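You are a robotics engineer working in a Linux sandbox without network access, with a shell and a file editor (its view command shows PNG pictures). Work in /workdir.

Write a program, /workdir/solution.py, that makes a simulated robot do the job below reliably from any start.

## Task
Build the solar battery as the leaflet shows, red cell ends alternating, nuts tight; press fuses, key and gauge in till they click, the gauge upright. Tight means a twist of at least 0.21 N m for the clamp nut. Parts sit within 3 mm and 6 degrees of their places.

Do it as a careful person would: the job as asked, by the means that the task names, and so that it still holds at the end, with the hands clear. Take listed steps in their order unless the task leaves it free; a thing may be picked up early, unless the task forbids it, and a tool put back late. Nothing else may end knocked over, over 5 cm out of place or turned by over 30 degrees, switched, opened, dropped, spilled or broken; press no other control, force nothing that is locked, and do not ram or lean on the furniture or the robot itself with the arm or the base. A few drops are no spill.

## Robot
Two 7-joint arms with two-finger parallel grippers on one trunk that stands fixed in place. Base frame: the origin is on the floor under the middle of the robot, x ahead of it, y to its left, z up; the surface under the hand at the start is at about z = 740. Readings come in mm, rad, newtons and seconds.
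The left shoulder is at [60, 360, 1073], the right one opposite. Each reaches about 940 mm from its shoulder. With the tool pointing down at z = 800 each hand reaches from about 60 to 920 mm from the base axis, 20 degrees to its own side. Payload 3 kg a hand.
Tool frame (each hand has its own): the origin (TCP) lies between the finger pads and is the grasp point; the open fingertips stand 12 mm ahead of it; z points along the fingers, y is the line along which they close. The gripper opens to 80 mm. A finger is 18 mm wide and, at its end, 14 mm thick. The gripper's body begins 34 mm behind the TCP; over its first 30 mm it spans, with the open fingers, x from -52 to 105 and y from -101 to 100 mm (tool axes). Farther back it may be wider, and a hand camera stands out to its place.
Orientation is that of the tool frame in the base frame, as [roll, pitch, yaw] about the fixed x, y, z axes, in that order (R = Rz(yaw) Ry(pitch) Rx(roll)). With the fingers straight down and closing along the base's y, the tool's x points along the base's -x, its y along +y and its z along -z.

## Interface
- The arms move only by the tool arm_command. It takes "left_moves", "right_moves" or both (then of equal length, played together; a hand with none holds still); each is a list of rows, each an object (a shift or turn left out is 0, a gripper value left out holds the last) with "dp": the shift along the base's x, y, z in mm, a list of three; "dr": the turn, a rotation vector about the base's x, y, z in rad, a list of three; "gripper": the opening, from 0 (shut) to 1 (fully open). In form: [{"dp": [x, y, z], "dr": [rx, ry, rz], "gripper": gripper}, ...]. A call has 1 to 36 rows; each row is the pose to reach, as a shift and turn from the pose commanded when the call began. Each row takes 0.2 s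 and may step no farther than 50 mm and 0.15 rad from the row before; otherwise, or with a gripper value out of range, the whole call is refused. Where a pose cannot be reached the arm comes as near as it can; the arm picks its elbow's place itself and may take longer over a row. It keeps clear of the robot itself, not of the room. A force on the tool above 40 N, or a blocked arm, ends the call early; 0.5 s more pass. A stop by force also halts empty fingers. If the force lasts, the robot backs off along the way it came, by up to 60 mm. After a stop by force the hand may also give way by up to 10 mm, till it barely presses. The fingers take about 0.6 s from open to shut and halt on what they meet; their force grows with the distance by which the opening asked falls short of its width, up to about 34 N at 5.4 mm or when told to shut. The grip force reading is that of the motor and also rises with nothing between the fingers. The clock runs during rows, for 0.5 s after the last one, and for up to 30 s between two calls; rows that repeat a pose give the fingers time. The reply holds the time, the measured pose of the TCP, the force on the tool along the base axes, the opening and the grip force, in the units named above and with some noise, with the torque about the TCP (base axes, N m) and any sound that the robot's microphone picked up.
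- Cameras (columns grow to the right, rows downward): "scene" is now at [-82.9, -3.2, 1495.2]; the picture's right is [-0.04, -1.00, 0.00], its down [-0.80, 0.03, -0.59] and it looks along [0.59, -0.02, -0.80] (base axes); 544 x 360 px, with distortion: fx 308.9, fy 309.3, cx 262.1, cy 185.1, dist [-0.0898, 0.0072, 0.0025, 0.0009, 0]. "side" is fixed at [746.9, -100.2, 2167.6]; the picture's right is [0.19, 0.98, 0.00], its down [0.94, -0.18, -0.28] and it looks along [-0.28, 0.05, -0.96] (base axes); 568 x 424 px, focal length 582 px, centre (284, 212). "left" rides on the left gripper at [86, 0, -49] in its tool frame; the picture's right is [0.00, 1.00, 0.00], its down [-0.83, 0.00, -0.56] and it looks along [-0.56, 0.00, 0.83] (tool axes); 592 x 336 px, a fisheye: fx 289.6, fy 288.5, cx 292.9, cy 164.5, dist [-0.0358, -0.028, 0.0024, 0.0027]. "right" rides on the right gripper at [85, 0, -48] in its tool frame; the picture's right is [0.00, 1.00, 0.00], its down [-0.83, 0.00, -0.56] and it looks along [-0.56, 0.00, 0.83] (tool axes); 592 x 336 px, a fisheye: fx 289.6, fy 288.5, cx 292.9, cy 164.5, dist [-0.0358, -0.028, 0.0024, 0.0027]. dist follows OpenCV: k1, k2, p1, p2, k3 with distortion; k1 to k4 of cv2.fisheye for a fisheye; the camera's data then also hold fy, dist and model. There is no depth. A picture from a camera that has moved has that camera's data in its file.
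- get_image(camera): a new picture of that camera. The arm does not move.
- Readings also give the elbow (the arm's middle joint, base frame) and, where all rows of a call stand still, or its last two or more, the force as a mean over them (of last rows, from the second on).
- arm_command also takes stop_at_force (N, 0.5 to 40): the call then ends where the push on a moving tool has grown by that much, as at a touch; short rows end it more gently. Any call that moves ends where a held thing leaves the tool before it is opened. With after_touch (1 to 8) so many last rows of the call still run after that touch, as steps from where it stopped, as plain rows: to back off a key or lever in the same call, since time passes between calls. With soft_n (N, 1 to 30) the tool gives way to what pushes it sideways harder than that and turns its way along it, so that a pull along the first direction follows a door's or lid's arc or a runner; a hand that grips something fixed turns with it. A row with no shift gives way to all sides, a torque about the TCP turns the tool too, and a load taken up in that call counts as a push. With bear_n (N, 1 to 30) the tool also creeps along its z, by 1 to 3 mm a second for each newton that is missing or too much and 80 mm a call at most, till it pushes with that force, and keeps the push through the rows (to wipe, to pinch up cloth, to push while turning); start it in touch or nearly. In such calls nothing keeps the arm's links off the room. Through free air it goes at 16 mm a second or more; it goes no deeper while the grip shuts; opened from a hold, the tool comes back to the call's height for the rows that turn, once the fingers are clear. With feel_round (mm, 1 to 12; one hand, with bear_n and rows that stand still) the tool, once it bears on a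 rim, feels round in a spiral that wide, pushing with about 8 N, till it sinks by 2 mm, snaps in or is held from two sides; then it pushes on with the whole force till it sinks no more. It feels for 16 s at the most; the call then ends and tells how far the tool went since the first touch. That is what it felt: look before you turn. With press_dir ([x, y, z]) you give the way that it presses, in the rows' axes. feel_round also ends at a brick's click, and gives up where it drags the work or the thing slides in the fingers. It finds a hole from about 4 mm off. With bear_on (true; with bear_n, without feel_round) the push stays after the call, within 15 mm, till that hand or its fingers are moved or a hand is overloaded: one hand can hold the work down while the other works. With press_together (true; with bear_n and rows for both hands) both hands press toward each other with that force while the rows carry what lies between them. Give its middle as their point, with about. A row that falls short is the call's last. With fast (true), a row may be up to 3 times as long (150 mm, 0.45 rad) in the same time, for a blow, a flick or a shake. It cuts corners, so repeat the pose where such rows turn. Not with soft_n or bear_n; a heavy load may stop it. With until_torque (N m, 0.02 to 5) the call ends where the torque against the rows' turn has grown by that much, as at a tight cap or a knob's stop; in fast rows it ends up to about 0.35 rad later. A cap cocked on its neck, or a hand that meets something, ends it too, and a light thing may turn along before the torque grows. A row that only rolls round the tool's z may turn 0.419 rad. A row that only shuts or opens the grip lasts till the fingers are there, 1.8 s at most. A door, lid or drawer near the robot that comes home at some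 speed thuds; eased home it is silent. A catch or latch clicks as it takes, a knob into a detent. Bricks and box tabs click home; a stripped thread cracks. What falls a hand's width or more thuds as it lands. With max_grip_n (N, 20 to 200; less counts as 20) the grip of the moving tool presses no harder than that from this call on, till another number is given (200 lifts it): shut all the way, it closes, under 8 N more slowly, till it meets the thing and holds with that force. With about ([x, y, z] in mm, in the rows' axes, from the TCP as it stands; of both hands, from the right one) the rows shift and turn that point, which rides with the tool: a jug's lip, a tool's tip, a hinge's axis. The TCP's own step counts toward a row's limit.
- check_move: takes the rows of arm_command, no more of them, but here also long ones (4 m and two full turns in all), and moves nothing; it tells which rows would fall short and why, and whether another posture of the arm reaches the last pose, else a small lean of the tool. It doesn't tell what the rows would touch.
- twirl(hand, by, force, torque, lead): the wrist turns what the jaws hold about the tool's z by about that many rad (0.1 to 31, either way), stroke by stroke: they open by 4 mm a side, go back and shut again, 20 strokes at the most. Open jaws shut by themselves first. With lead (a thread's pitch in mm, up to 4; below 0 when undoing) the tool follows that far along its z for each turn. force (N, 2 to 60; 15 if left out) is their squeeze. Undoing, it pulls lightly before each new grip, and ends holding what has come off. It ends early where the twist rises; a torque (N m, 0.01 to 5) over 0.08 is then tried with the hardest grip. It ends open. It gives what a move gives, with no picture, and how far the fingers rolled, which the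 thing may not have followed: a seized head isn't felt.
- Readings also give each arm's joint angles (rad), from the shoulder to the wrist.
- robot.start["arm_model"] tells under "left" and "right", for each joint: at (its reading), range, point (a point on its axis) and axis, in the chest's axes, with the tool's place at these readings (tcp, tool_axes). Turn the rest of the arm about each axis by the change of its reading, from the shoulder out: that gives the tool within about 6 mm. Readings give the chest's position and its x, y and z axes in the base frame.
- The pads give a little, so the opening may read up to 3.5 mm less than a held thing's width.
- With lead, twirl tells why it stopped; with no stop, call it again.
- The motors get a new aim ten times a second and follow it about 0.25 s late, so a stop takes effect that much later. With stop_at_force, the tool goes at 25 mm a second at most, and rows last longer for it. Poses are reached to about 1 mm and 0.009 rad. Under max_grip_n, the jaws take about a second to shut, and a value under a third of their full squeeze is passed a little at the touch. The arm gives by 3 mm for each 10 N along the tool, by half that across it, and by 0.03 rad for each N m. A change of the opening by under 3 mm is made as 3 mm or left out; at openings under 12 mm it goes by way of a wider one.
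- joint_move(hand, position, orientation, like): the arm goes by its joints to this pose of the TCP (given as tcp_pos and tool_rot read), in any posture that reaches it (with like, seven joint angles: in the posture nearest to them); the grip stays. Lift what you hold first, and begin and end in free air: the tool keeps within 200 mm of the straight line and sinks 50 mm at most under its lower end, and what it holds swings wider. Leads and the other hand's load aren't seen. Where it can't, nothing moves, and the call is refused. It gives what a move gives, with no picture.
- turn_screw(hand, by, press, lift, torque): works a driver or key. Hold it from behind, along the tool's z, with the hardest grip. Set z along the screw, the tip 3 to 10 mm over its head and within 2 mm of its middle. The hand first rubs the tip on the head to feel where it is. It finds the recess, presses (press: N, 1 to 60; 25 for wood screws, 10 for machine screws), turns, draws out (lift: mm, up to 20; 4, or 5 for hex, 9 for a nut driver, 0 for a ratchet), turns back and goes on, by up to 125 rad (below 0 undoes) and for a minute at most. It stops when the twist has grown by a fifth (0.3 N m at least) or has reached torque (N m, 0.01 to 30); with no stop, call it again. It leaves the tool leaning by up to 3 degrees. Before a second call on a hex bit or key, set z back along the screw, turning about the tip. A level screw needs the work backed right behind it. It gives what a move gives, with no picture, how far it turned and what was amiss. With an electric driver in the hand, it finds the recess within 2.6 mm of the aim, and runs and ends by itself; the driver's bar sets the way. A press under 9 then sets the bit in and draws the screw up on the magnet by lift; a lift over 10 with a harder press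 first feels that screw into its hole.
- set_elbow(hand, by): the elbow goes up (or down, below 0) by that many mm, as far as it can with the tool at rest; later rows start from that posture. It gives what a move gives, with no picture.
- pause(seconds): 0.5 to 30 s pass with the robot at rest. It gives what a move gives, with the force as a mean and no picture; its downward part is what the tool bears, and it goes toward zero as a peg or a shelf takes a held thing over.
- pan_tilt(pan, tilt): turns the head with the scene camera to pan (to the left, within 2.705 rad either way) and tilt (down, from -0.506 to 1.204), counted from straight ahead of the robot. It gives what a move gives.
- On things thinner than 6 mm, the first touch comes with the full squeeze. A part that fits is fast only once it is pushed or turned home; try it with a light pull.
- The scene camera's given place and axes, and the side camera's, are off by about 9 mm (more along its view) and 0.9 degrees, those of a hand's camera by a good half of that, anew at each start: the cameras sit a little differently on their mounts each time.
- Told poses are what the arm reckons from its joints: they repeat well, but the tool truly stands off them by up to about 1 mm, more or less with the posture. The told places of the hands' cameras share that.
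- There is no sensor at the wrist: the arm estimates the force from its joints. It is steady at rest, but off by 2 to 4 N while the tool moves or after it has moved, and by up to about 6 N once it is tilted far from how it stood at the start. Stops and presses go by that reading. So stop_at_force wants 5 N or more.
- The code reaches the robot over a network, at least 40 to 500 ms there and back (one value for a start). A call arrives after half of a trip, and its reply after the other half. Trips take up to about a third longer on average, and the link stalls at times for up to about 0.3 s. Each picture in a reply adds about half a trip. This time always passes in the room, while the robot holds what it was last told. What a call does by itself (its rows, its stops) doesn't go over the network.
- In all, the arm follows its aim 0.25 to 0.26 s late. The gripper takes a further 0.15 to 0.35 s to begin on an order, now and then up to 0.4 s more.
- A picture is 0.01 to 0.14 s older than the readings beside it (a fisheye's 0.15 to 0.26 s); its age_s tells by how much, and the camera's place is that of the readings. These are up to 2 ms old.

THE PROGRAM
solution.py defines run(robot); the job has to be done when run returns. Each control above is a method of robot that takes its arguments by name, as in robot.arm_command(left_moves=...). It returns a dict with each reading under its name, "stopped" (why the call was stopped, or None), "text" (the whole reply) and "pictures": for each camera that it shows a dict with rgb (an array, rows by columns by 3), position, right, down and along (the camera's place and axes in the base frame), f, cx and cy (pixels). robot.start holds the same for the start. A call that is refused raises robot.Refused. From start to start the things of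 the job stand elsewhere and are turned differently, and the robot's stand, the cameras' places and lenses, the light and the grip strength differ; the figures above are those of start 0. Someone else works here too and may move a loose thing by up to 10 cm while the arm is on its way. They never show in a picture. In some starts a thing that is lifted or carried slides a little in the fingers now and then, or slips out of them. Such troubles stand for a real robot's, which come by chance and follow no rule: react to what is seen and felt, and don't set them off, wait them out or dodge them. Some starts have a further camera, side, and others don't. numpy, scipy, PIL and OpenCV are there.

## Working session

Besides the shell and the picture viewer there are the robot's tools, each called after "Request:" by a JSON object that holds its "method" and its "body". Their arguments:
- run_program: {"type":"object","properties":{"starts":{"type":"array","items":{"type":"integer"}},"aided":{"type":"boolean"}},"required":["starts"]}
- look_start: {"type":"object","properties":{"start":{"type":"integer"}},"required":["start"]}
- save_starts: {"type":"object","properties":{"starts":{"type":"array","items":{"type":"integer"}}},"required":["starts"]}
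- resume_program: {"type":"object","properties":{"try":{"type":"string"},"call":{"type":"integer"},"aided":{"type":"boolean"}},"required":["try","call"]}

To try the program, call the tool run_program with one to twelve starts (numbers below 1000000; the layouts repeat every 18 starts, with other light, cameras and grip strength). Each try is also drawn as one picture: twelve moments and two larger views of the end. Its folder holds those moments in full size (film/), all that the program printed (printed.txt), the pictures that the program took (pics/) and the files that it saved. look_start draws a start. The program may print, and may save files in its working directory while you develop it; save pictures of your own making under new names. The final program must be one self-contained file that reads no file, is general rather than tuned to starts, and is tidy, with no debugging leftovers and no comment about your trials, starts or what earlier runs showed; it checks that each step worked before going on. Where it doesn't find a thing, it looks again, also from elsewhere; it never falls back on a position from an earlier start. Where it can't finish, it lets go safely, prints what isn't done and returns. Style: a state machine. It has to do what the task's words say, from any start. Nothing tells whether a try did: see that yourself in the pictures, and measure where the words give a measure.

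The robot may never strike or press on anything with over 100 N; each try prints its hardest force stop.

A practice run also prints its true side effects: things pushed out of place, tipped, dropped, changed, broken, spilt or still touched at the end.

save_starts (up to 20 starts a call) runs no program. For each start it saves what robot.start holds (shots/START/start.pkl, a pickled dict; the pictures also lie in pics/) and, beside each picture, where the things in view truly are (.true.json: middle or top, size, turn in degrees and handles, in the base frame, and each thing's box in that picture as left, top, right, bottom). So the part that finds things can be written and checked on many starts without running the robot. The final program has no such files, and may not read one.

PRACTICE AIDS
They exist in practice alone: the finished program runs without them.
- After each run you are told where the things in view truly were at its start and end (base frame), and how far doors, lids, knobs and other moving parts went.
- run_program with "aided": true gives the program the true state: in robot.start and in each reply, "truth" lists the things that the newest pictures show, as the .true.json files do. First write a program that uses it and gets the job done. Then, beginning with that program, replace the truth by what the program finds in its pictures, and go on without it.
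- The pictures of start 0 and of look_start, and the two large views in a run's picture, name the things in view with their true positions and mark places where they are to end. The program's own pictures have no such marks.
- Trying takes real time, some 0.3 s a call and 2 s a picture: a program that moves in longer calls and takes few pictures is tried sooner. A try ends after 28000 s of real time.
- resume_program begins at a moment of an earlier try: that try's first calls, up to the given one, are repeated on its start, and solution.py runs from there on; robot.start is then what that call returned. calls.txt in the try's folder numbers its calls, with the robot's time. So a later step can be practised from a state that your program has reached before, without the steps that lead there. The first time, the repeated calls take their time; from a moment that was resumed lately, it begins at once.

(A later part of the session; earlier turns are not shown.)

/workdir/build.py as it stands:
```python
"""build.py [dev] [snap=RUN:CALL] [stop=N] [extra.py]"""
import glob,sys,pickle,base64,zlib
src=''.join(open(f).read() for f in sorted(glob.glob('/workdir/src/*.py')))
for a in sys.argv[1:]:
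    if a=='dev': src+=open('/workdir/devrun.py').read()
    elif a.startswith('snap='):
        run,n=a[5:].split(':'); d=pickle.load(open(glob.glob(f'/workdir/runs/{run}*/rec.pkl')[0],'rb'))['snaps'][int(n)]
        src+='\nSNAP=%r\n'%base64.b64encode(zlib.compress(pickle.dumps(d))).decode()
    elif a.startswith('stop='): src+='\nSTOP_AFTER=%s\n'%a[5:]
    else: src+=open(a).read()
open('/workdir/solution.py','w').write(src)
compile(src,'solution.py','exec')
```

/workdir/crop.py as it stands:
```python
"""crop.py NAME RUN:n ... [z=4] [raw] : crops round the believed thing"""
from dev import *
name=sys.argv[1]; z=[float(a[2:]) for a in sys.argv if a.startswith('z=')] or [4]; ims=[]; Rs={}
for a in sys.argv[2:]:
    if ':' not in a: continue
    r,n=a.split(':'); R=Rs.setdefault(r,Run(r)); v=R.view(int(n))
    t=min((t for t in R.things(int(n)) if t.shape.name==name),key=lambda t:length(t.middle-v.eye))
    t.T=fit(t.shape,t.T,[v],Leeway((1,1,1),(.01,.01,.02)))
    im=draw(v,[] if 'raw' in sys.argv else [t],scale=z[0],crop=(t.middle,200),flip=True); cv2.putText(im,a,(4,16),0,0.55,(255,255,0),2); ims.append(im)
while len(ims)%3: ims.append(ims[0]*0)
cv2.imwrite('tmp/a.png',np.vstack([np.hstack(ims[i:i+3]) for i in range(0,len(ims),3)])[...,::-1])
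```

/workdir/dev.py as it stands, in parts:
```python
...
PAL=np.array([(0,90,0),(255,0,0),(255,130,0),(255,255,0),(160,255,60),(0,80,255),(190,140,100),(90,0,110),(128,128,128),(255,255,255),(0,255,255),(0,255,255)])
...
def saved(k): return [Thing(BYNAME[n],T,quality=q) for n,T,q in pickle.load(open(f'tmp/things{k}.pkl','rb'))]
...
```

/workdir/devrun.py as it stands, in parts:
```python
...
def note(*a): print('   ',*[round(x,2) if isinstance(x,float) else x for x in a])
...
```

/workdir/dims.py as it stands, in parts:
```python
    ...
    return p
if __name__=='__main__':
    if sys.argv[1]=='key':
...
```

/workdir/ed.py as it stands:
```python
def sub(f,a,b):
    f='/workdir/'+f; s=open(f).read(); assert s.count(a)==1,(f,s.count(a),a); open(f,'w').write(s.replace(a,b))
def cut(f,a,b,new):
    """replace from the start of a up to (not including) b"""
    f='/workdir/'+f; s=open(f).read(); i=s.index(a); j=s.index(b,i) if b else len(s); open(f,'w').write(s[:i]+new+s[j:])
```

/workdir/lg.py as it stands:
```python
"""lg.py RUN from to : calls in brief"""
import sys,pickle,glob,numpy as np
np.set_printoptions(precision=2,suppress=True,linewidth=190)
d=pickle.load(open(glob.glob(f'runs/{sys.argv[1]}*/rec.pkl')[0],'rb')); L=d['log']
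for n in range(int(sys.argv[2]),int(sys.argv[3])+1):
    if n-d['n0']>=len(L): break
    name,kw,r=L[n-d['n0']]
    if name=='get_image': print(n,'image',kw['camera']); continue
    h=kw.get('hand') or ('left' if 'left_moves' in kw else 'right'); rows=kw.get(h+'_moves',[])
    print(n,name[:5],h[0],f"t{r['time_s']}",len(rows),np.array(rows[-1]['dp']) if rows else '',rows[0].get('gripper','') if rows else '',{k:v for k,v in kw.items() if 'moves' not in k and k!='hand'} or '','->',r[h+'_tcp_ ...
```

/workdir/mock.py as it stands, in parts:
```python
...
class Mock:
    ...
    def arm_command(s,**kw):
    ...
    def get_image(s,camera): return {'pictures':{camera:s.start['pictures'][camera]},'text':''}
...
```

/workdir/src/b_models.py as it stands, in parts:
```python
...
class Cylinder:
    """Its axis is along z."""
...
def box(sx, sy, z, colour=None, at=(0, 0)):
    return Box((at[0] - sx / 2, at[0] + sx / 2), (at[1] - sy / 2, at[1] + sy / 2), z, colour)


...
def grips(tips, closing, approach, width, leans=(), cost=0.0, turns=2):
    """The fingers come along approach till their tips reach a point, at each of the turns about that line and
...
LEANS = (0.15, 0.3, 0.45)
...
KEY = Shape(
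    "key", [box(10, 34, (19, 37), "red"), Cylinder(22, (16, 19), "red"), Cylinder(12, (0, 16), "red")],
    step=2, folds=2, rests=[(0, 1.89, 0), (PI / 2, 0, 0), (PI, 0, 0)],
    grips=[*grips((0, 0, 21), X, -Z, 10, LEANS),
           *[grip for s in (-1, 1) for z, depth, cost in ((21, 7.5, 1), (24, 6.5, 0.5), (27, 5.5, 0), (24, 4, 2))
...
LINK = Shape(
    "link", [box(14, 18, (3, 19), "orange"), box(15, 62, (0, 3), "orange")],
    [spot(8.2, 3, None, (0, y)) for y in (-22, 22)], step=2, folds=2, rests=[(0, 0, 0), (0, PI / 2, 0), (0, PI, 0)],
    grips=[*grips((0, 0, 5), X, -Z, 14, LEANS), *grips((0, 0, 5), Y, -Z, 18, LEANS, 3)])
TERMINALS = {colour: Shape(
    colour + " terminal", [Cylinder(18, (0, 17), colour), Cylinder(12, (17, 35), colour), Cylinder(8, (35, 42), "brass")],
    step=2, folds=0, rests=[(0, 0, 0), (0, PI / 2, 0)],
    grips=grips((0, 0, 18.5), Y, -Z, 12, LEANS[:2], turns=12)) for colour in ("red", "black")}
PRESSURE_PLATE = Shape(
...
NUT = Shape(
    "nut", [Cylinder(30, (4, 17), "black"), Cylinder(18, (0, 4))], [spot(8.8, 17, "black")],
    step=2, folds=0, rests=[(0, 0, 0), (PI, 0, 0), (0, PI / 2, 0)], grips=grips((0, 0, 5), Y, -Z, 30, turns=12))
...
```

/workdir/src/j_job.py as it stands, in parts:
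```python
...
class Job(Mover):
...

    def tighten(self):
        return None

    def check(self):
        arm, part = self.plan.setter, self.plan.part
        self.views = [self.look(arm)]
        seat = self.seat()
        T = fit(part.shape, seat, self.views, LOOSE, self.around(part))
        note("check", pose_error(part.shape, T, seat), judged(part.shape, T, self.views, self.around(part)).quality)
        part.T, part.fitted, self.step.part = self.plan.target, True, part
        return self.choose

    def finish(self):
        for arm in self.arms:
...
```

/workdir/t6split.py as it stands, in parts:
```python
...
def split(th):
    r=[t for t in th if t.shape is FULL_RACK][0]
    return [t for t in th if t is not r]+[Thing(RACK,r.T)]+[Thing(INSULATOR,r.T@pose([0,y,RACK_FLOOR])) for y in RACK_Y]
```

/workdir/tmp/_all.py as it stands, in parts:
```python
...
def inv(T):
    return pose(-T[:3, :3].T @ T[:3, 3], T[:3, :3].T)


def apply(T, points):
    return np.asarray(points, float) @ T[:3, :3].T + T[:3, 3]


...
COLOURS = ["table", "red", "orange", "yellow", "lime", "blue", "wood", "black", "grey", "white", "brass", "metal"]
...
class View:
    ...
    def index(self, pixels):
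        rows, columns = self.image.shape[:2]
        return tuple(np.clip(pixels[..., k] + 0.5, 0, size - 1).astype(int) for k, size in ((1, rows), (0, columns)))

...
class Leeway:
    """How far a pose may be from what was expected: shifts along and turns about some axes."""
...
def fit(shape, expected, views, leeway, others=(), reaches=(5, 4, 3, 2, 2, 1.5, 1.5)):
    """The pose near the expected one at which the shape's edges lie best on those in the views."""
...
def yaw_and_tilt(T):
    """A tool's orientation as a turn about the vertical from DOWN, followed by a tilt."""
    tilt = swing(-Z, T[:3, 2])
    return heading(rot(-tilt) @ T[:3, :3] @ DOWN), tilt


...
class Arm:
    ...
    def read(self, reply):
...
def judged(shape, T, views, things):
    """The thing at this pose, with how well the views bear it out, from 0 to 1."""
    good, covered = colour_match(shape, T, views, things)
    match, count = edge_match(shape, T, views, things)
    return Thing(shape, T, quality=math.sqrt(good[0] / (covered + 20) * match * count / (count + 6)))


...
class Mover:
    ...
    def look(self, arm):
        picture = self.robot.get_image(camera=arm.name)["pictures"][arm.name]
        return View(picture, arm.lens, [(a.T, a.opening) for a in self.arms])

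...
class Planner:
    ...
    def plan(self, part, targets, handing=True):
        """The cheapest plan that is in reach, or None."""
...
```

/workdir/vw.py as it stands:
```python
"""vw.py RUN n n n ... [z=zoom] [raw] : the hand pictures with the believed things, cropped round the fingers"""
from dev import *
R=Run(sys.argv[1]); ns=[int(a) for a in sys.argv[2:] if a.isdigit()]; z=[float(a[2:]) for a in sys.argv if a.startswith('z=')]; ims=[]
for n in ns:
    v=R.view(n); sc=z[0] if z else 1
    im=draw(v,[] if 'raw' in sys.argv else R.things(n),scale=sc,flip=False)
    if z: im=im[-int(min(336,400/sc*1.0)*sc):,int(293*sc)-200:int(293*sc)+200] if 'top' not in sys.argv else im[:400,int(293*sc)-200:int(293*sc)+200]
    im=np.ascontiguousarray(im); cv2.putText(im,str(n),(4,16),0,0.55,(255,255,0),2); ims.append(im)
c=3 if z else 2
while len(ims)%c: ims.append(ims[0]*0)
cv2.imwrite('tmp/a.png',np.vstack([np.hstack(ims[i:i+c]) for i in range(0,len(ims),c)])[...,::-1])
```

```bash
cd /workdir && export OMP_NUM_THREADS=1 OPENBLAS_NUM_THREADS=1 && python3 - <<'E'
from ed import *
sub('src/b_models.py','box(10, 34, (19, 37), "red"), Cylinder(22, (16, 19), "red")','box(9.4, 33.2, (20.5, 37.7), "red"), Cylinder(22, (16, 19), "red")')
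sub('src/b_models.py','grips((0, 0, 21), X, -Z, 10, LEANS)','grips((0, 0, 22.5), X, -Z, 9, LEANS)')
sub('src/b_models.py','[Cylinder(18, (0, 17), colour), Cylinder(12, (17, 35), colour), Cylinder(8, (35, 42), "brass")]','[Cylinder(18, (0, 19), colour), Cylinder(12, (19, 37), colour), Cylinder(8, (37, 43), "brass")]')
sub('src/b_models.py','grips((0, 0, 18.5), Y, -Z, 12,','grips((0, 0, 23), Y, -Z, 12,')
sub('src/b_models.py','box(14, 18, (3, 19), "orange"), box(15, 62, (0, 3), "orange")','box(14.8, 18, (3, 19), "orange"), box(15, 61.5, (0, 3), "orange")')
sub('src/b_models.py','grips((0, 0, 5), X, -Z, 14, LEANS)','grips((0, 0, 5), X, -Z, 15, LEANS)')
sub('src/j_job.py','''    def tighten(self):
        return None
''','''    def tighten(self):
        arm = self.plan.setter
        for k in range(12):
            arm.read(self.robot.twirl(hand=arm.name, by=6.28, force=20, torque=0.3, lead=2.0))
            note("twirl", arm.T[:3, 3], yaw_and_tilt(arm.T)[0], arm.force, arm.torque, arm.opening, arm.joints[6])
            self.views = [self.look(arm)]
            T = fit(NUT, arm.held.T, self.views, Leeway((0.3, 0.3, 4), (0.002,) * 3), (), (8, 6, 4, 3, 2))
            note("nut", T[:3, 3], judged(NUT, T, self.views, ()).quality)
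            arm.in_hand = inv(arm.T) @ T
            if "twist" in arm.text:
                break
        return None
''')
E
python3 build.py dev snap=011:505 stop=18 && python3 smoke.py 0 2>&1 | tail -3; python3 build.py dev snap=011:505
```

```text
STOP at call 570
calls 570 cpu 2
start 0 calls 38 rows 268
```

Request:
{"method": "resume_program", "body": {"try": "011_start0", "call": 505}}

```text
start 0: the program ran to its end; ended at 1115 s after 100 calls; force stops 0; side effects: none; picture: runs/012_start0/film.png
truly, at the start (base frame, mm): battery cell middle [319.0, 203.0, 798.0], turned -23.0 degrees; battery cell middle [402.0, 362.0, 798.0], turned 139.0 degrees; battery cell middle [584.0, 258.0, 798.0], turned 74.0 degrees; battery cell middle [509.0, 181.0, 798.0], turned -58.0 degrees; insulating plate middle [417.0, 275.0, 782.0], turned -92.0 degrees; copper link middle [606.0, -7.0, 749.0], turned -133.0 degrees; insulating plate middle [415.0, 230.0, 782.0], turned -92.0 degrees; copper link middle [283.0, 52.0, 749.0], turned 96.0 degrees; insulating plate middle [413.0, 185.0, 782.0], turned -92.0 degrees; copper link middle [462.0, -184.0, 749.0], turned -8.0 degrees; red terminal middle [440.0, -258.0, 761.0], turned -73.0 degrees; black terminal middle [418.0, -328.0, 761.0], turned -132.0 degrees; pressure plate middle [342.0, 13.0, 746.0], turned -91.0 degrees; clamp nut middle [458.0, -466.0, 748.0], turned 126.0 degrees; clamp nut middle [684.0, -277.0, 748.0], turned -178.0 degrees; red fuse middle [583.0, -472.0, 744.0], turned 82.0 degrees
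truly, at the end (base frame, mm): battery cell middle [520.0, 22.0, 806.0], turned 90.0 degrees; battery cell middle [520.0, -66.0, 806.0], turned 90.0 degrees; battery cell middle [520.0, 67.0, 806.0], turned -90.0 degrees; battery cell middle [519.0, -21.0, 806.0], turned -91.0 degrees; insulating plate middle [519.0, 45.0, 785.0], turned -90.0 degrees; copper link middle [535.0, 45.0, 865.0], turned -90.0 degrees; insulating plate middle [520.0, 0.0, 785.0], turned 90.0 degrees; copper link middle [505.0, 1.0, 865.0], turned 90.0 degrees; insulating plate middle [519.0, -43.0, 785.0], turned -90.0 degrees; copper link middle [535.0, -45.0, 865.0], turned -89.0 degrees; red terminal middle [504.0, 66.0, 877.0], turned -74.0 degrees; black terminal middle [504.0, -66.0, 877.0], turned -132.0 degrees; pressure plate middle [518.0, -1.0, 881.0], turned -90.0 degrees; clamp nut middle [520.0, 110.0, 896.0], turned 106.0 degrees; clamp nut middle [684.0, -277.0, 748.0], turned -178.0 degrees; red fuse middle [440.0, 98.0, 777.0], turned 90.0 degrees
2 [ 0.14 -0.08 -0.1 ] [-0.2  0.1 -0. ] 0.92
    sight 555 [-0.04 -0.01  0.05] [-0. -0. -0.] 0.75
    in hand 558 [ 0.09  0.08 -0.02] [0.  0.1 0. ] w 53.8 0.78
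    over [-0.6   0.09 31.57] [-0.03  0.13  0.36]
      [566] arm_command: stopped in row 5 (left hand): the force on the tool changed by as much as was asked; the commanded pose now lies on the row's line, as far along as the tool got
    sunk [-0.8  -0.21 26.07] [-0.1 -0.7 -1.6]
      [567] arm_command: the left tool went since the first touch: [-1.0, -1.0, -1.0]
    felt [-1.   -1.71 -1.13] [2.8 2.3 3.3]
    check [-1.21 -0.95  0.24  0.   -0.    0.  ] 0.92
@572 nut at [ 460. -466.  748.] right w30 p[ 0.  0. 17.] z[ 0.  0. -1.] to [521. 110. 887.] yaw 0.0 cpu 4
    sight 574 [ 0.53 -0.95 -1.65] [ 0.1  0.1 -0. ] 0.79
    sight 576 [-0.01  0.16  0.18] [ 0.  0. -0.] 0.72
    sight 579 [-0.63  0.09  0.86] [ 0.1 -0.1 -0.1] 0.73
    in hand 582 [0.09 0.07 0.01] [0. 0. 0.] w 29.0 0.68
    over [ 0.17  0.33 19.62] [-0.27 -0.24  0.18]
      [590] arm_command: stopped in row 8 (right hand): the force on the tool changed by as much as was asked; the commanded pose now lies on the row's line, as far along as the tool got
    sunk [0.67 0.53 8.32] [1.1 0.6 1.7]
      [592] twirl: fingers rolled: 6.283 | strokes: 3
    twirl [519.6 110.2 910.1] -0.01 [-0.3  0.9  1.5] [-0.15 -0.2  -0.04] 45.1 0.8
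    nut [519.48 110.12 894.49] 0.73
      [594] twirl: fingers rolled: 6.283 | strokes: 3
    twirl [520.1 109.9 909.1] 0.0 [-1.2  0.7  0.2] [-0.11 -0.12 -0.03] 45.1 0.8
    nut [520.   110.02 892.77] 0.74
      [596] twirl: fingers rolled: 6.283 | strokes: 3
    twirl [520.4 110.1 908.2] 0.0 [-0.9  0.   1.7] [-0.05  0.02 -0.07] 44.9 0.8
    nut [520.33 110.11 891.29] 0.75
      [598] twirl: fingers rolled: 6.283 | strokes: 3
    twirl [520.1 109.8 907.5] 0.01 [-0.4  1.5  0.7] [ 0.04  0.02 -0.06] 44.6 0.79
    nut [520.09 110.11 890.63] 0.74
      [600] twirl: fingers rolled: 6.283 | strokes: 3
    twirl [520.1 110.  906.4] 0.01 [-0.7  0.   1.2] [ 0.16 -0.16 -0.03] 44.6 0.8
    nut [520.02 110.32 889.09] 0.74
      [602] twirl: fingers rolled: 6.283 | strokes: 3
    twirl [520.6 109.6 904.9] 0.01 [0.2 1.  1.1] [-0.05 -0.17  0.11] 44.6 0.8
    nut [520.66 110.19 887.66] 0.74
      [604] twirl: fingers rolled: 0.367 | strokes: 2 | stopped: the twist at the wrist rose to the torque asked for
    twirl [520.7 109.7 905.1] -0.51 [-0.9 -0.1  0.7] [-0.06 -0.06 -0.16] 44.6 1.28
    nut [520.57 110.15 887.62] 0.71
calls 605 cpu 6
```

```bash
cd /workdir && export OMP_NUM_THREADS=1 OPENBLAS_NUM_THREADS=1 && cut -c1-150 runs/012_start0/printed.txt | sed 's/the force on the tool changed.*//' | head -24; python3 lg.py 012 588 605 r | cut -c1-230; python3 vw.py 012 591 593 605 z=2
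```

```text
@505 red terminal at [ 441. -258.  761.] right w12 p[ 0.  0. 35.] z[ 0.  0. -1.] to [505.  66. 855.] yaw 0.0 cpu 1
    sight 507 [-0.87 -0.18  0.12] [-0. -0. -0.] 0.68
    sight 509 [ 0.73  0.02 -1.3 ] [ 0.  -0.2 -0. ] 0.71
    sight 512 [ 0.25  0.1  -0.13] [-0.1 -0.2 -0.1] 0.65
    in hand 515 [-0.14 -0.16 -0.  ] [-0. -0. -0.] w 10.8 0.71
    over [-0.41 -0.01 14.43] [0.32 0.08 0.39]
      [522] arm_command: stopped in row 11 (right hand): 
    sunk [-0.01  0.59  0.53] [-0.6  1.4  2.4]
    check [-1.95 -0.11  3.72 -0.   -0.04  0.  ] 0.78
@526 black terminal at [ 419. -328.  761.] right w12 p[ 0.  0. 35.] z[ 0.  0. -1.] to [506. -66. 855.] yaw 0.0 cpu 2
    sight 528 [-0.33 -0.54 -0.68] [ 0.1 -0.1  0. ] 0.67
    sight 530 [ 1.26 -0.05 -1.61] [ 0.1 -0.2 -0. ] 0.72
    sight 533 [0.38 0.04 0.02] [ 0.2 -0.2  0.1] 0.78
    in hand 536 [-0.11 -0.25 -0.  ] [ 0. -0.  0.] w 10.8 0.79
    over [ 0.13 -0.18 14.32] [ 0.03 -0.28 -0.46]
      [543] arm_command: stopped in row 10 (right hand): 
    sunk [ 0.83  0.22 -0.38] [-0.4  1.6  3.5]
    check [-1.95  0.21  3.58 -0.   -0.02 -0.  ] 0.78
@547 pressure plate at [642. 380. 746.] left w54 p[ 0.  0. 14.] z[ 0.  0. -1.] to [521.  -0. 875.] yaw -1.6 cpu 3
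    sight 550 [-0.28  0.16 -0.41] [-0.1 -0.1 -0. ] 0.94
    sight 552 [ 0.14 -0.08 -0.1 ] [-0.2  0.1 -0. ] 0.92
    sight 555 [-0.04 -0.01  0.05] [-0. -0. -0.] 0.75
    in hand 558 [ 0.09  0.08 -0.02] [0.  0.1 0. ] w 53.8 0.78
    over [-0.6   0.09 31.57] [-0.03  0.13  0.36]
588 arm_c r t922.2 2 [ -0.07   0.57 -13.82]   -> [521.8, 109.8, 922.0] [-3.135, -0.003, 3.141] F [-0.2, -0.1, 2.6] w 29.0 34.0 
589 image right
590 arm_c r t924.6 15 [ -0.17  -0.33 -27.62]  {'stop_at_force': 7} -> [522.3, 110.0, 910.7] [-3.136, -0.004, -3.141] F [1.1, 0.6, 1.7] w 29.0 34.1 stopped in row 8 (ri
591 image right
592 twirl r t954.0 0   {'by': 6.28, 'force': 20, 'torque': 0.3, 'lead': 2.0} -> [519.6, 110.2, 910.1] [3.138, -0.009, 3.136] F [-0.3, 0.9, 1.5] w 45.1 0.0 
593 image right
594 twirl r t983.9 0   {'by': 6.28, 'force': 20, 'torque': 0.3, 'lead': 2.0} -> [520.1, 109.9, 909.1] [3.134, -0.012, 3.142] F [-1.2, 0.7, 0.2] w 45.1 0.0 
595 image right
596 twirl r t1013.9 0   {'by': 6.28, 'force': 20, 'torque': 0.3, 'lead': 2.0} -> [520.4, 110.1, 908.2] [3.129, -0.012, -3.138] F [-0.9, 0.0, 1.7] w 44.9 0.0 
597 image right
598 twirl r t1043.0 0   {'by': 6.28, 'force': 20, 'torque': 0.3, 'lead': 2.0} -> [520.1, 109.8, 907.5] [3.122, -0.012, -3.133] F [-0.4, 1.5, 0.7] w 44.6 0.0 
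599 image right
600 twirl r t1072.3 0   {'by': 6.28, 'force': 20, 'torque': 0.3, 'lead': 2.0} -> [520.1, 110.0, 906.4] [3.112, -0.016, -3.133] F [-0.7, 0.0, 1.2] w 44.6 0.0 
601 image right
602 twirl r t1101.2 0   {'by': 6.28, 'force': 20, 'torque': 0.3, 'lead': 2.0} -> [520.6, 109.6, 904.9] [3.1, -0.01, -3.136] F [0.2, 1.0, 1.1] w 44.6 0.1 
603 image right
604 twirl r t1115.0 0   {'by': 6.28, 'force': 20, 'torque': 0.3, 'lead': 2.0} -> [520.7, 109.7, 905.1] [3.125, -0.035, 2.635] F [-0.9, -0.1, 0.7] w 44.6 0.2 the twist at the wri
605 image right
```

View /workdir/tmp/a.png

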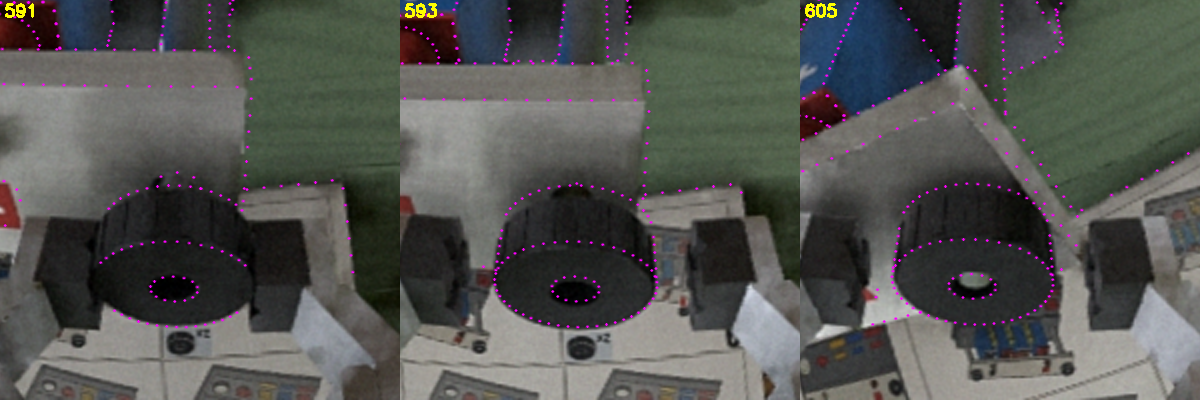

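```bash
cd /workdir && cat > x_torque.py <<'E'

def run(robot):
    def show(tag,r): print(tag, r['right_tcp_pos'], r['right_tool_rot'], r['right_torque'], r['right_grip_width'], '|'.join(l for l in r['text'].split('\n') if l and not l.startswith(('time_s','left_','right_','chest','head pan','left joints','right joints','taken')))[:200])
    r=robot.arm_command(right_moves=[{'gripper':0}]*4); show('shut',r)
    for k in range(7):
        r=robot.arm_command(right_moves=[{'dr':[0,0,-0.03]}]*3); show('turn',r)
    r=robot.arm_command(right_moves=[{'gripper':0.55}]*4); show('open',r)
    for t in (0.4,0.5,0.6,0.8,1.0):
        r=robot.twirl(hand='right',by=1.0,force=20,torque=t,lead=1.25); show(t,r)
E
python3 build.py x_torque.py
```

```text
(no output)
```

Request:
{"method": "resume_program", "body": {"try": "012_start0", "call": 605}}

```text
start 0: the program ran to its end; ended at 1196 s after 14 calls; force stops 0; side effects: none; picture: runs/013_start0/film.png
truly, at the start (base frame, mm): battery cell middle [319.0, 203.0, 798.0], turned -23.0 degrees; battery cell middle [402.0, 362.0, 798.0], turned 139.0 degrees; battery cell middle [584.0, 258.0, 798.0], turned 74.0 degrees; battery cell middle [509.0, 181.0, 798.0], turned -58.0 degrees; insulating plate middle [417.0, 275.0, 782.0], turned -92.0 degrees; copper link middle [606.0, -7.0, 749.0], turned -133.0 degrees; insulating plate middle [415.0, 230.0, 782.0], turned -92.0 degrees; copper link middle [283.0, 52.0, 749.0], turned 96.0 degrees; insulating plate middle [413.0, 185.0, 782.0], turned -92.0 degrees; copper link middle [462.0, -184.0, 749.0], turned -8.0 degrees; red terminal middle [440.0, -258.0, 761.0], turned -73.0 degrees; black terminal middle [418.0, -328.0, 761.0],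 turned -132.0 degrees; pressure plate middle [342.0, 13.0, 746.0], turned -91.0 degrees; clamp nut middle [458.0, -466.0, 748.0], turned 126.0 degrees; clamp nut middle [684.0, -277.0, 748.0], turned -178.0 degrees; red fuse middle [583.0, -472.0, 744.0], turned 82.0 degrees
truly, at the end (base frame, mm): battery cell middle [520.0, 22.0, 806.0], turned 90.0 degrees; battery cell middle [520.0, -66.0, 806.0], turned 90.0 degrees; battery cell middle [520.0, 67.0, 806.0], turned -90.0 degrees; battery cell middle [519.0, -21.0, 806.0], turned -91.0 degrees; insulating plate middle [519.0, 44.0, 785.0], turned -90.0 degrees; copper link middle [535.0, 45.0, 865.0], turned -90.0 degrees; insulating plate middle [520.0, 0.0, 785.0], turned 90.0 degrees; copper link middle [505.0, 1.0, 865.0], turned 90.0 degrees; insulating plate middle [519.0, -43.0, 785.0], turned -90.0 degrees; copper link middle [535.0, -45.0, 865.0], turned -89.0 degrees; red terminal middle [504.0, 66.0, 877.0], turned -74.0 degrees; black terminal middle [504.0, -66.0, 877.0], turned -132.0 degrees; pressure plate middle [518.0, -1.0, 881.0], turned -90.0 degrees; clamp nut middle [520.0, 110.0, 896.0], turned 96.0 degrees; clamp nut middle [684.0, -277.0, 748.0], turned -178.0 degrees; red fuse middle [440.0, 98.0, 777.0], turned 90.0 degrees
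shut [520.5, 109.8, 904.9] [3.126, -0.035, 2.635] [-0.22, 0.08, -0.04] 28.3 
turn [520.5, 109.8, 904.9] [3.126, -0.033, 2.616] [-0.54, 0.12, 0.07] 28.3 
turn [520.5, 109.8, 904.9] [3.128, -0.034, 2.585] [-0.29, -0.04, 0.15] 28.3 
turn [520.5, 109.8, 905.0] [3.124, -0.037, 2.557] [-0.44, 0.19, 0.21] 28.6 
turn [520.5, 109.8, 905.0] [3.124, -0.037, 2.529] [-0.56, 0.22, 0.22] 28.6 
turn [520.4, 109.8, 905.0] [3.126, -0.031, 2.499] [-0.3, 0.24, 0.24] 28.6 
turn [520.4, 109.8, 905.0] [3.126, -0.035, 2.468] [0.21, 0.2, 0.3] 28.6 
turn [520.5, 109.8, 905.0] [3.128, -0.033, 2.442] [0.19, -0.15, 0.31] 28.6 
open [520.5, 109.7, 905.1] [3.121, -0.038, 2.431] [-0.13, 0.15, 0.0] 44.4 
0.4 [520.5, 109.8, 905.4] [3.12, -0.032, 2.501] [0.1, 0.13, 0.01] 44.6 fingers rolled: 0.995|strokes: 2
0.5 [520.3, 110.0, 905.9] [3.119, -0.03, 2.573] [-0.09, -0.02, -0.03] 44.2 fingers rolled: 0.995|strokes: 2
0.6 [520.6, 109.7, 905.8] [3.114, -0.032, 2.642] [-0.11, -0.15, -0.28] 45.4 fingers rolled: 0.995|strokes: 2
0.8 [520.6, 109.8, 906.1] [3.112, -0.031, 2.716] [0.01, -0.11, -0.05] 45.4 fingers rolled: 0.995|strokes: 2
1.0 [520.6, 108.3, 906.2] [-3.133, -0.04, 1.716] [-0.16, -0.11, -0.15] 45.4 fingers rolled: 0.995|strokes: 1
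```

```bash
cd /workdir && cat > x_torque.py <<'E'

def run(robot):
    def yaw():
        r=robot.get_image(camera='right'); return [ {k:v for k,v in t.items() if k in('yaw','centre')} if 1 else t for t in r['truth'] if 'nut' in t['name'] and t['centre'][2]>800]
    def show(tag,r): print(tag, r['right_tool_rot'][2], r['right_torque'][2], r['right_grip_width'], '|'.join(l for l in r['text'].split('\n') if l and not l.startswith(('time_s','left_','right_','chest','head pan','left joints','right joints','taken')))[:200])
    for d in (0.1,0.1,-0.1,-0.1):
        r=robot.arm_command(right_moves=[{'dr':[0,0,d]}]*4); show('free',r)
    r=robot.arm_command(right_moves=[{'gripper':0}]*4); show('shut',r); print([t for t in robot.get_image(camera='right')['truth'] if 'nut' in t['name']])
    for k in range(14):
        r=robot.arm_command(right_moves=[{'dr':[0,0,-0.07]}]*4); print(r['right_tool_rot'][2], r['right_torque'][2], yaw())
    r=robot.arm_command(right_moves=[{'gripper':0.55}]*4); show('open',r); print(yaw())
E
python3 build.py x_torque.py
```

```text
(no output)
```

Request:
{"method": "resume_program", "body": {"try": "012_start0", "call": 603, "aided": true}}

```text
start 0: the program ran to its end; ended at 1134 s after 36 calls; force stops 0; side effects: none; picture: runs/014_start0/film.png
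truly, at the start (base frame, mm): battery cell middle [319.0, 203.0, 798.0], turned -23.0 degrees; battery cell middle [402.0, 362.0, 798.0], turned 139.0 degrees; battery cell middle [584.0, 258.0, 798.0], turned 74.0 degrees; battery cell middle [509.0, 181.0, 798.0], turned -58.0 degrees; insulating plate middle [417.0, 275.0, 782.0], turned -92.0 degrees; copper link middle [606.0, -7.0, 749.0], turned -133.0 degrees; insulating plate middle [415.0, 230.0, 782.0], turned -92.0 degrees; copper link middle [283.0, 52.0, 749.0], turned 96.0 degrees; insulating plate middle [413.0, 185.0, 782.0], turned -92.0 degrees; copper link middle [462.0, -184.0, 749.0], turned -8.0 degrees; red terminal middle [440.0, -258.0, 761.0], turned -73.0 degrees; black terminal middle [418.0, -328.0, 761.0], turned -132.0 degrees; pressure plate middle [342.0, 13.0, 746.0], turned -91.0 degrees; clamp nut middle [458.0, -466.0, 748.0], turned 126.0 degrees; clamp nut middle [684.0, -277.0, 748.0], turned -178.0 degrees; red fuse middle [583.0, -472.0, 744.0], turned 82.0 degrees
truly, at the end (base frame, mm): battery cell middle [520.0, 22.0, 806.0], turned 90.0 degrees; battery cell middle [520.0, -66.0, 806.0], turned 90.0 degrees; battery cell middle [520.0, 67.0, 806.0], turned -90.0 degrees; battery cell middle [519.0, -21.0, 806.0], turned -91.0 degrees; insulating plate middle [519.0, 44.0, 785.0], turned -90.0 degrees; copper link middle [535.0, 45.0, 865.0], turned -90.0 degrees; insulating plate middle [520.0, 0.0, 785.0], turned 90.0 degrees; copper link middle [505.0, 1.0, 865.0], turned 90.0 degrees; insulating plate middle [519.0, -43.0, 785.0], turned -90.0 degrees; copper link middle [535.0, -45.0, 865.0], turned -89.0 degrees; red terminal middle [504.0, 66.0, 877.0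], turned -74.0 degrees; black terminal middle [504.0, -66.0, 877.0], turned -132.0 degrees; pressure plate middle [518.0, -1.0, 881.0], turned -90.0 degrees; clamp nut middle [520.0, 110.0, 896.0], turned 94.0 degrees; clamp nut middle [684.0, -277.0, 748.0], turned -178.0 degrees; red fuse middle [440.0, 98.0, 777.0], turned 90.0 degrees
free -3.032 -0.17 44.6 
free -2.936 -0.02 44.6 
free -3.037 0.0 44.6 
free -3.131 -0.01 44.6 
shut -3.131 -0.03 28.6 
[{'name': 'clamp nut', 'centre': [520.0, 110.0, 896.0], 'size': [30.0, 30.0, 17.0], 'yaw': 135.0, 'tilt': 0, 'foot_top_z': [887.0, 904.0]}, {'name': 'clamp nut', 'centre': [684.0, -277.0, 748.0], 'size': [30.0, 30.0, 17.0], 'yaw': -178.0, 'tilt': 0, 'foot_top_z': [740.0, 757.0]}]
3.082 0.1 [{'centre': [520.0, 110.0, 896.0], 'yaw': 131.0}]
3.011 0.01 [{'centre': [520.0, 110.0, 896.0], 'yaw': 127.0}]
2.943 0.11 [{'centre': [520.0, 110.0, 896.0], 'yaw': 123.0}]
2.875 0.15 [{'centre': [520.0, 110.0, 896.0], 'yaw': 119.0}]
2.803 0.27 [{'centre': [520.0, 110.0, 896.0], 'yaw': 115.0}]
2.733 0.29 [{'centre': [520.0, 110.0, 896.0], 'yaw': 111.0}]
2.668 0.19 [{'centre': [520.0, 110.0, 896.0], 'yaw': 108.0}]
2.597 0.18 [{'centre': [520.0, 110.0, 896.0], 'yaw': 104.0}]
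2.531 0.49 [{'centre': [520.0, 110.0, 896.0], 'yaw': 101.0}]
2.463 0.47 [{'centre': [520.0, 110.0, 896.0], 'yaw': 98.0}]
2.391 0.41 [{'centre': [520.0, 110.0, 896.0], 'yaw': 95.0}]
2.321 0.26 [{'centre': [520.0, 110.0, 896.0], 'yaw': 95.0}]
2.248 -0.05 [{'centre': [520.0, 110.0, 896.0], 'yaw': 94.0}]
2.18 0.08 [{'centre': [520.0, 110.0, 896.0], 'yaw': 94.0}]
open 2.168 -0.03 44.4 
[{'centre': [520.0, 110.0, 896.0], 'yaw': 94.0}]
```

```bash
cd /workdir
export OMP_NUM_THREADS=1 OPENBLAS_NUM_THREADS=1; cat t6.py; cat > top.py <<'E'
"""top.py K.. : plan view of saved things"""
from dev import *
def plan_view(things,size=(600,420),tag=''):
    im=np.full((size[1],size[0],3),40,np.uint8); P=lambda p:np.stack([(700-p[...,1])*size[0]/1300,(1000-p[...,0])*size[1]/910*1.0],-1)
    for t in sorted(things,key=top_of):
        for w,s in zip(t.shape.wires,t.shape.solids):
            c=PAL[COLOURS.index(s.colour or 'metal')]; h=cv2.convexHull((P(apply(t.T,w))*8).astype(np.int32)); cv2.fillConvexPoly(im,h,tuple(int(x) for x in c),cv2.LINE_AA,3)
    cv2.putText(im,tag,(4,16),0,0.55,(255,255,0),2); return im[:330]
if __name__=='__main__':
    ims=[plan_view(saved(int(k)),tag=k) for k in sys.argv[1:]]
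    while len(ims)%2: ims.append(ims[0]*0)
    cv2.imwrite('tmp/a.png',np.vstack([np.hstack(ims[i:i+2]) for i in range(0,len(ims),2)])[...,::-1])
E
python3 top.py 6 11 14 2 3 8
```

```text
from t6split import *
from mock import Mock
def gd(g): return f"w{g.width} p{g.T[:3,3].round(0)} z{g.T[:3,2].round(2)} x{g.T[:3,0].round(1)}"
verbose=len(sys.argv)==2
g=lattice(CHART_X,CHART_Y); on_table=(g[:,0]>240)&(g[:,0]<950)&(g[:,1]>-600)&(g[:,1]<700)
for k in map(int,sys.argv[1:]):
    th=split(saved(k)); m=Mock(k,globals()); arms=[Arm(m,'right'),Arm(m,'left')]; case=th[0]; out=''; steps=leaflet_steps(); T0=time.time(); moves=0
    while steps:
        st=steps[0]; parts=[t for t in th if t.shape is st.shape and not t.fitted]; t0=time.time()
        if not parts: out+=' [%s missing]'%st.shape.name; steps.pop(0); continue
        p=next_plan(arms,th,steps,case,on_table) if moves<5 else None
        if p is None:
            P=Planner(arms,[t for t in th if t is not parts[0]])
            out+=f' [NO PLAN {st.shape.name} lifts {len(P.holds(parts[0].T,st.shape.grips))//2} {P.liftable(parts[0])} at {parts[0].middle}]'; part=parts[0]; part.T=case.T@st.place
        else:
            part=p.part; P=Planner(arms,[t for t in th if t is not part]); final=length(p.target[:3,3]-(case.T@st.place)[:3,3])<1
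            c=(P.crowding(part.T@p.lift_grip.T,p.lift_grip.width),P.crowding(p.target@p.set_grip.T,p.set_grip.width))
            out+=' '+p.lifter.name[0]+('>' if p.meeting is not None else '')+('' if final else f'({part.shape.name})')
            if verbose: print(part.shape.name,p.lifter.name,gd(p.lift_grip),'' if p.meeting is None else '> '+gd(p.set_grip),'yaw %.1f'%yaw_and_tilt(p.target@p.set_grip.T)[0],np.round(c,1),round(time.time()-t0,1),'' if final else ('ASIDE',part.middle,p.target[:3,3]))
            part.T=p.target
            if not final: moves+=1; continue
        part.fitted=True; steps.pop(0); moves=0
    print(k,out,round(time.time()-T0),flush=True)
```

View /workdir/tmp/a.png

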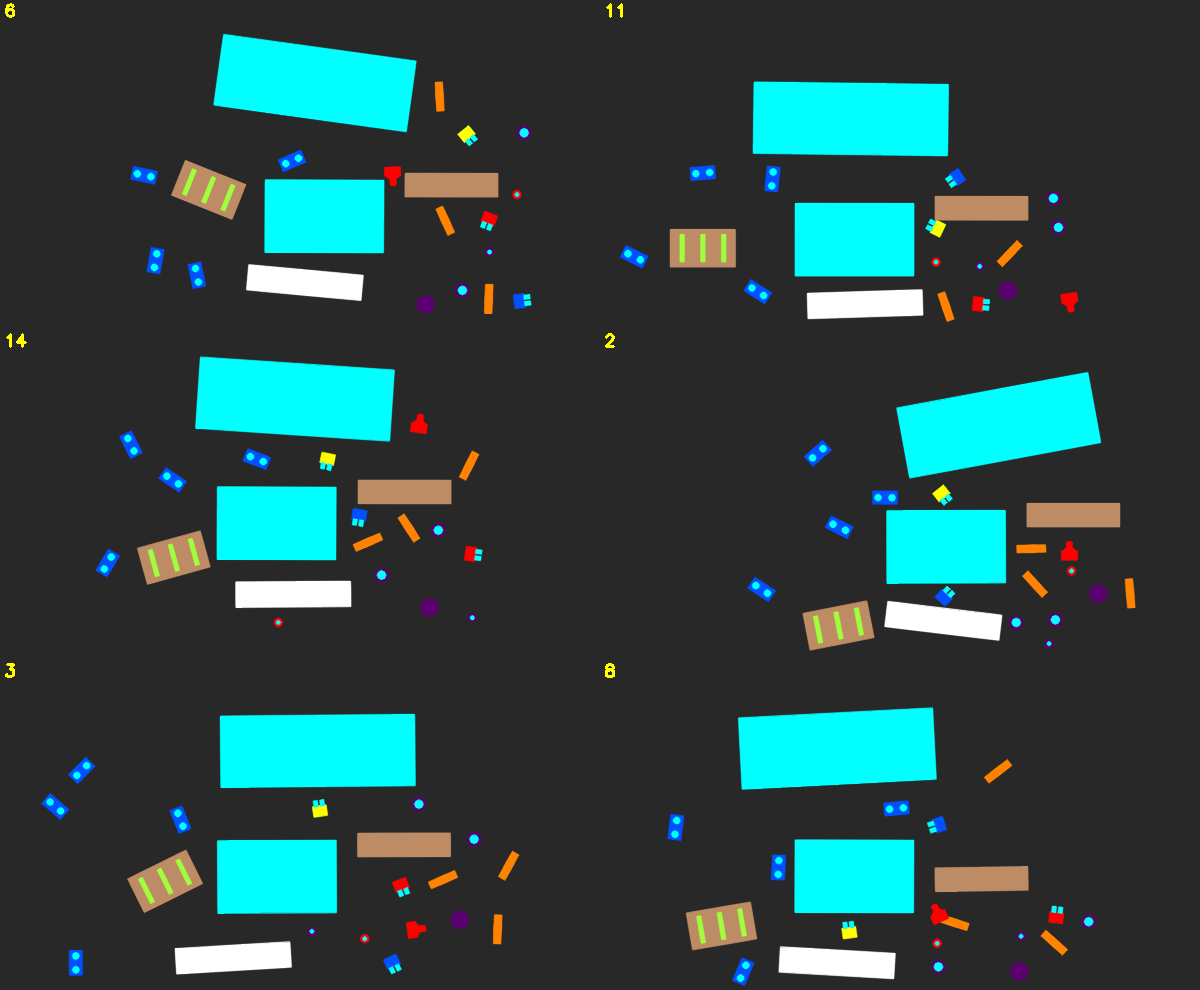

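```bash
cd /workdir && cut -c1-130 runs/010_start0/printed.txt | sed 's/the force on the tool changed.*//' | sed -n '1,/key at/p' | grep -v "stopped in row"; grep -h "heard\|tool went" runs/010_start0/printed.txt | cut -c1-330 | sort | uniq | head -4
```

```text
@42 red fuse at [ 585. -473.  744.] right w29 p[-11.   0.  14.] z[0.96 0.   0.3 ] > w9 p[ 0. -1. 33.] z[ 0.    0.43 -0.9 ] to [440
    sight 44 [ 0.12 -0.67 -0.15] [0.  0.1 0.1] 0.79
    sight 46 [ 0.97 -0.38 -1.72] [-0.   0.2 -0.4] 0.79
    sight 49 [-0.18  0.05  0.14] [-0.1  0.1 -0.1] 0.4
    in hand 52 [-0.01 -0.13 -0.  ] [-0. -0.  0.] w 28.3 0.4
    sight 57 [-1.34 -0.85  1.02] [ 0.1 -0.4  0.1] 0.77
    sight 59 [ 0.09  0.16 -0.26] [ 0.9 -0.4 -0. ] 0.78
    sight 62 [ 1.01 -0.51 -4.1 ] [ 0.2 -0.7  0.2] 0.79
    in hand 66 [0.01 0.07 0.  ] [-0.4  0.  -0.3] w 8.4 0.58
    over [-0.33  0.45 16.17] [ 0.15  0.29 -0.21]
    sunk [-0.13  0.45 12.37] [ 0.2 -0.9  1.4]
    felt [ 0.37 -0.95  4.67] [-0.1 -0.6  0.9]
      [77] arm_command: heard: snap
    pressed [ 0.37 -1.55 -0.13] [-1.3 -1.8  4.7]
    check [ 1.16 -0.26 -0.53  0.02 -0.06 -0.01] 0.76
@82 blue fuse at [ 390. -249.  744.] right w29 p[-10.   0.  12.] z[0.99 0.   0.15] > w9 p[ 0.  0. 30.] z[ 0.  0. -1.] to [440.  52
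    sight 85 [-0.19 -0.09 -0.82] [-0.1  0.  -0.5] 0.85
    sight 87 [-0.02  0.3  -0.43] [-0.2  0.   0.7] 0.78
    sight 90 [-0.34 -0.32  0.56] [0.  0.1 0.1] 0.75
    in hand 93 [-0.23 -0.13 -0.01] [ 0. -0.  0.] w 28.3 0.65
    sight 97 [-0.66 -0.86 -0.61] [-0.8 -0.8 -0.2] 0.85
    sight 99 [-0.21  0.57  0.69] [ 0.3  0.4 -0.1] 0.75
    sight 102 [-0.02  0.   -0.01] [-0.3  0.2 -0.1] 0.76
    in hand 106 [-0.05  0.35 -0.  ] [ 0.3 -0.  -0.1] w 8.4 0.71
    over [ 0.1   0.02 16.24] [-0.16  0.4  -0.23]
    sunk [-0.4  -0.98  5.54] [ 0.3 -0.2  2.1]
      [115] arm_command: heard: snap
    pressed [ 0.1  -0.78  0.44] [-0.2 -1.4  5.2]
    check [ 0.23 -2.84 -2.2  -0.04 -0.01  0.02] 0.81
@120 pressure plate at [343.  13. 746.] left w54 p[ 0.  0. 14.] z[ 0.  0. -1.] to [640. 380. 740.] yaw -3.1 cpu 5
    sight 122 [-0.17 -0.11  0.11] [ 0.1  0.  -0.2] 0.95
    sight 124 [-0.04 -0.19 -0.36] [-0.1 -0.1  0. ] 0.93
    sight 127 [-0.02 -0.06 -0.08] [-0.  0.  0.] 0.58
    in hand 130 [-0.13  0.27  0.  ] [-0.  0. -0.] w 53.8 0.6
    sight 137 [ 1.76 -0.22 -0.12] [-0.  -0.  -0.5] 0.93
@137 yellow fuse at [ 638. -398.  744.] right w29 p[-11.   0.  17.] z[0.96 0.   0.3 ] > w9 p[ 0.  0. 30.] z[ 0.  0. -1.] to [440. 
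    sight 139 [-0.97 -0.4  -0.96] [ 0.  -0.2 -0.2] 0.8
    sight 141 [-0.73 -0.21 -0.92] [0.  0.  0.2] 0.72
    sight 144 [ 0.63 -0.21  0.68] [-0.  -0.3 -0.4] 0.58
    in hand 147 [-0.14  0.37 -0.  ] [-0.  0.  0.] w 28.3 0.4
    sight 151 [-0.48 -0.46 -0.88] [ 1.1  1.1 -0.3] 0.84
    sight 153 [-0.26 -0.36 -0.04] [-1.1  0.4  0.4] 0.88
    sight 156 [-0.1   0.03  0.08] [-0.3  0.7 -0.4] 0.71
    in hand 160 [-0.05  0.16 -0.  ] [0.5 0.  0.4] w 8.4 0.65
    over [ 0.53 -0.13 16.48] [ 0.22 -0.13  0.14]
    sunk [-0.67  0.37 10.78] [-1.5  0.1  0.5]
    felt [-0.17  0.37  4.38] [-0.2  0.7  0.3]
      [171] arm_command: heard: snap
    pressed [-0.07 -0.73 -0.32] [-0.9 -0.5  5.5]
    check [ 0.42  1.2   0.99  0.04 -0.    0.01] 0.79
@176 key at [ 474. -389.  751.] right w34 p[-8.  0. 23.] z[0.95 0.   0.31] > w10 p[ 0.  0. 33.] z[ 0.  0. -1.] to [440. -46. 756.]
      [115] arm_command: heard: snap
      [169] arm_command: the left tool went since the first touch: [0.4, 0.5, -4.1] | stopped in row 3 (left hand): it sank and bears again, or is held from two sides; the commanded pose is now the measured one
      [171] arm_command: heard: snap
      [209] arm_command: heard: snap
```

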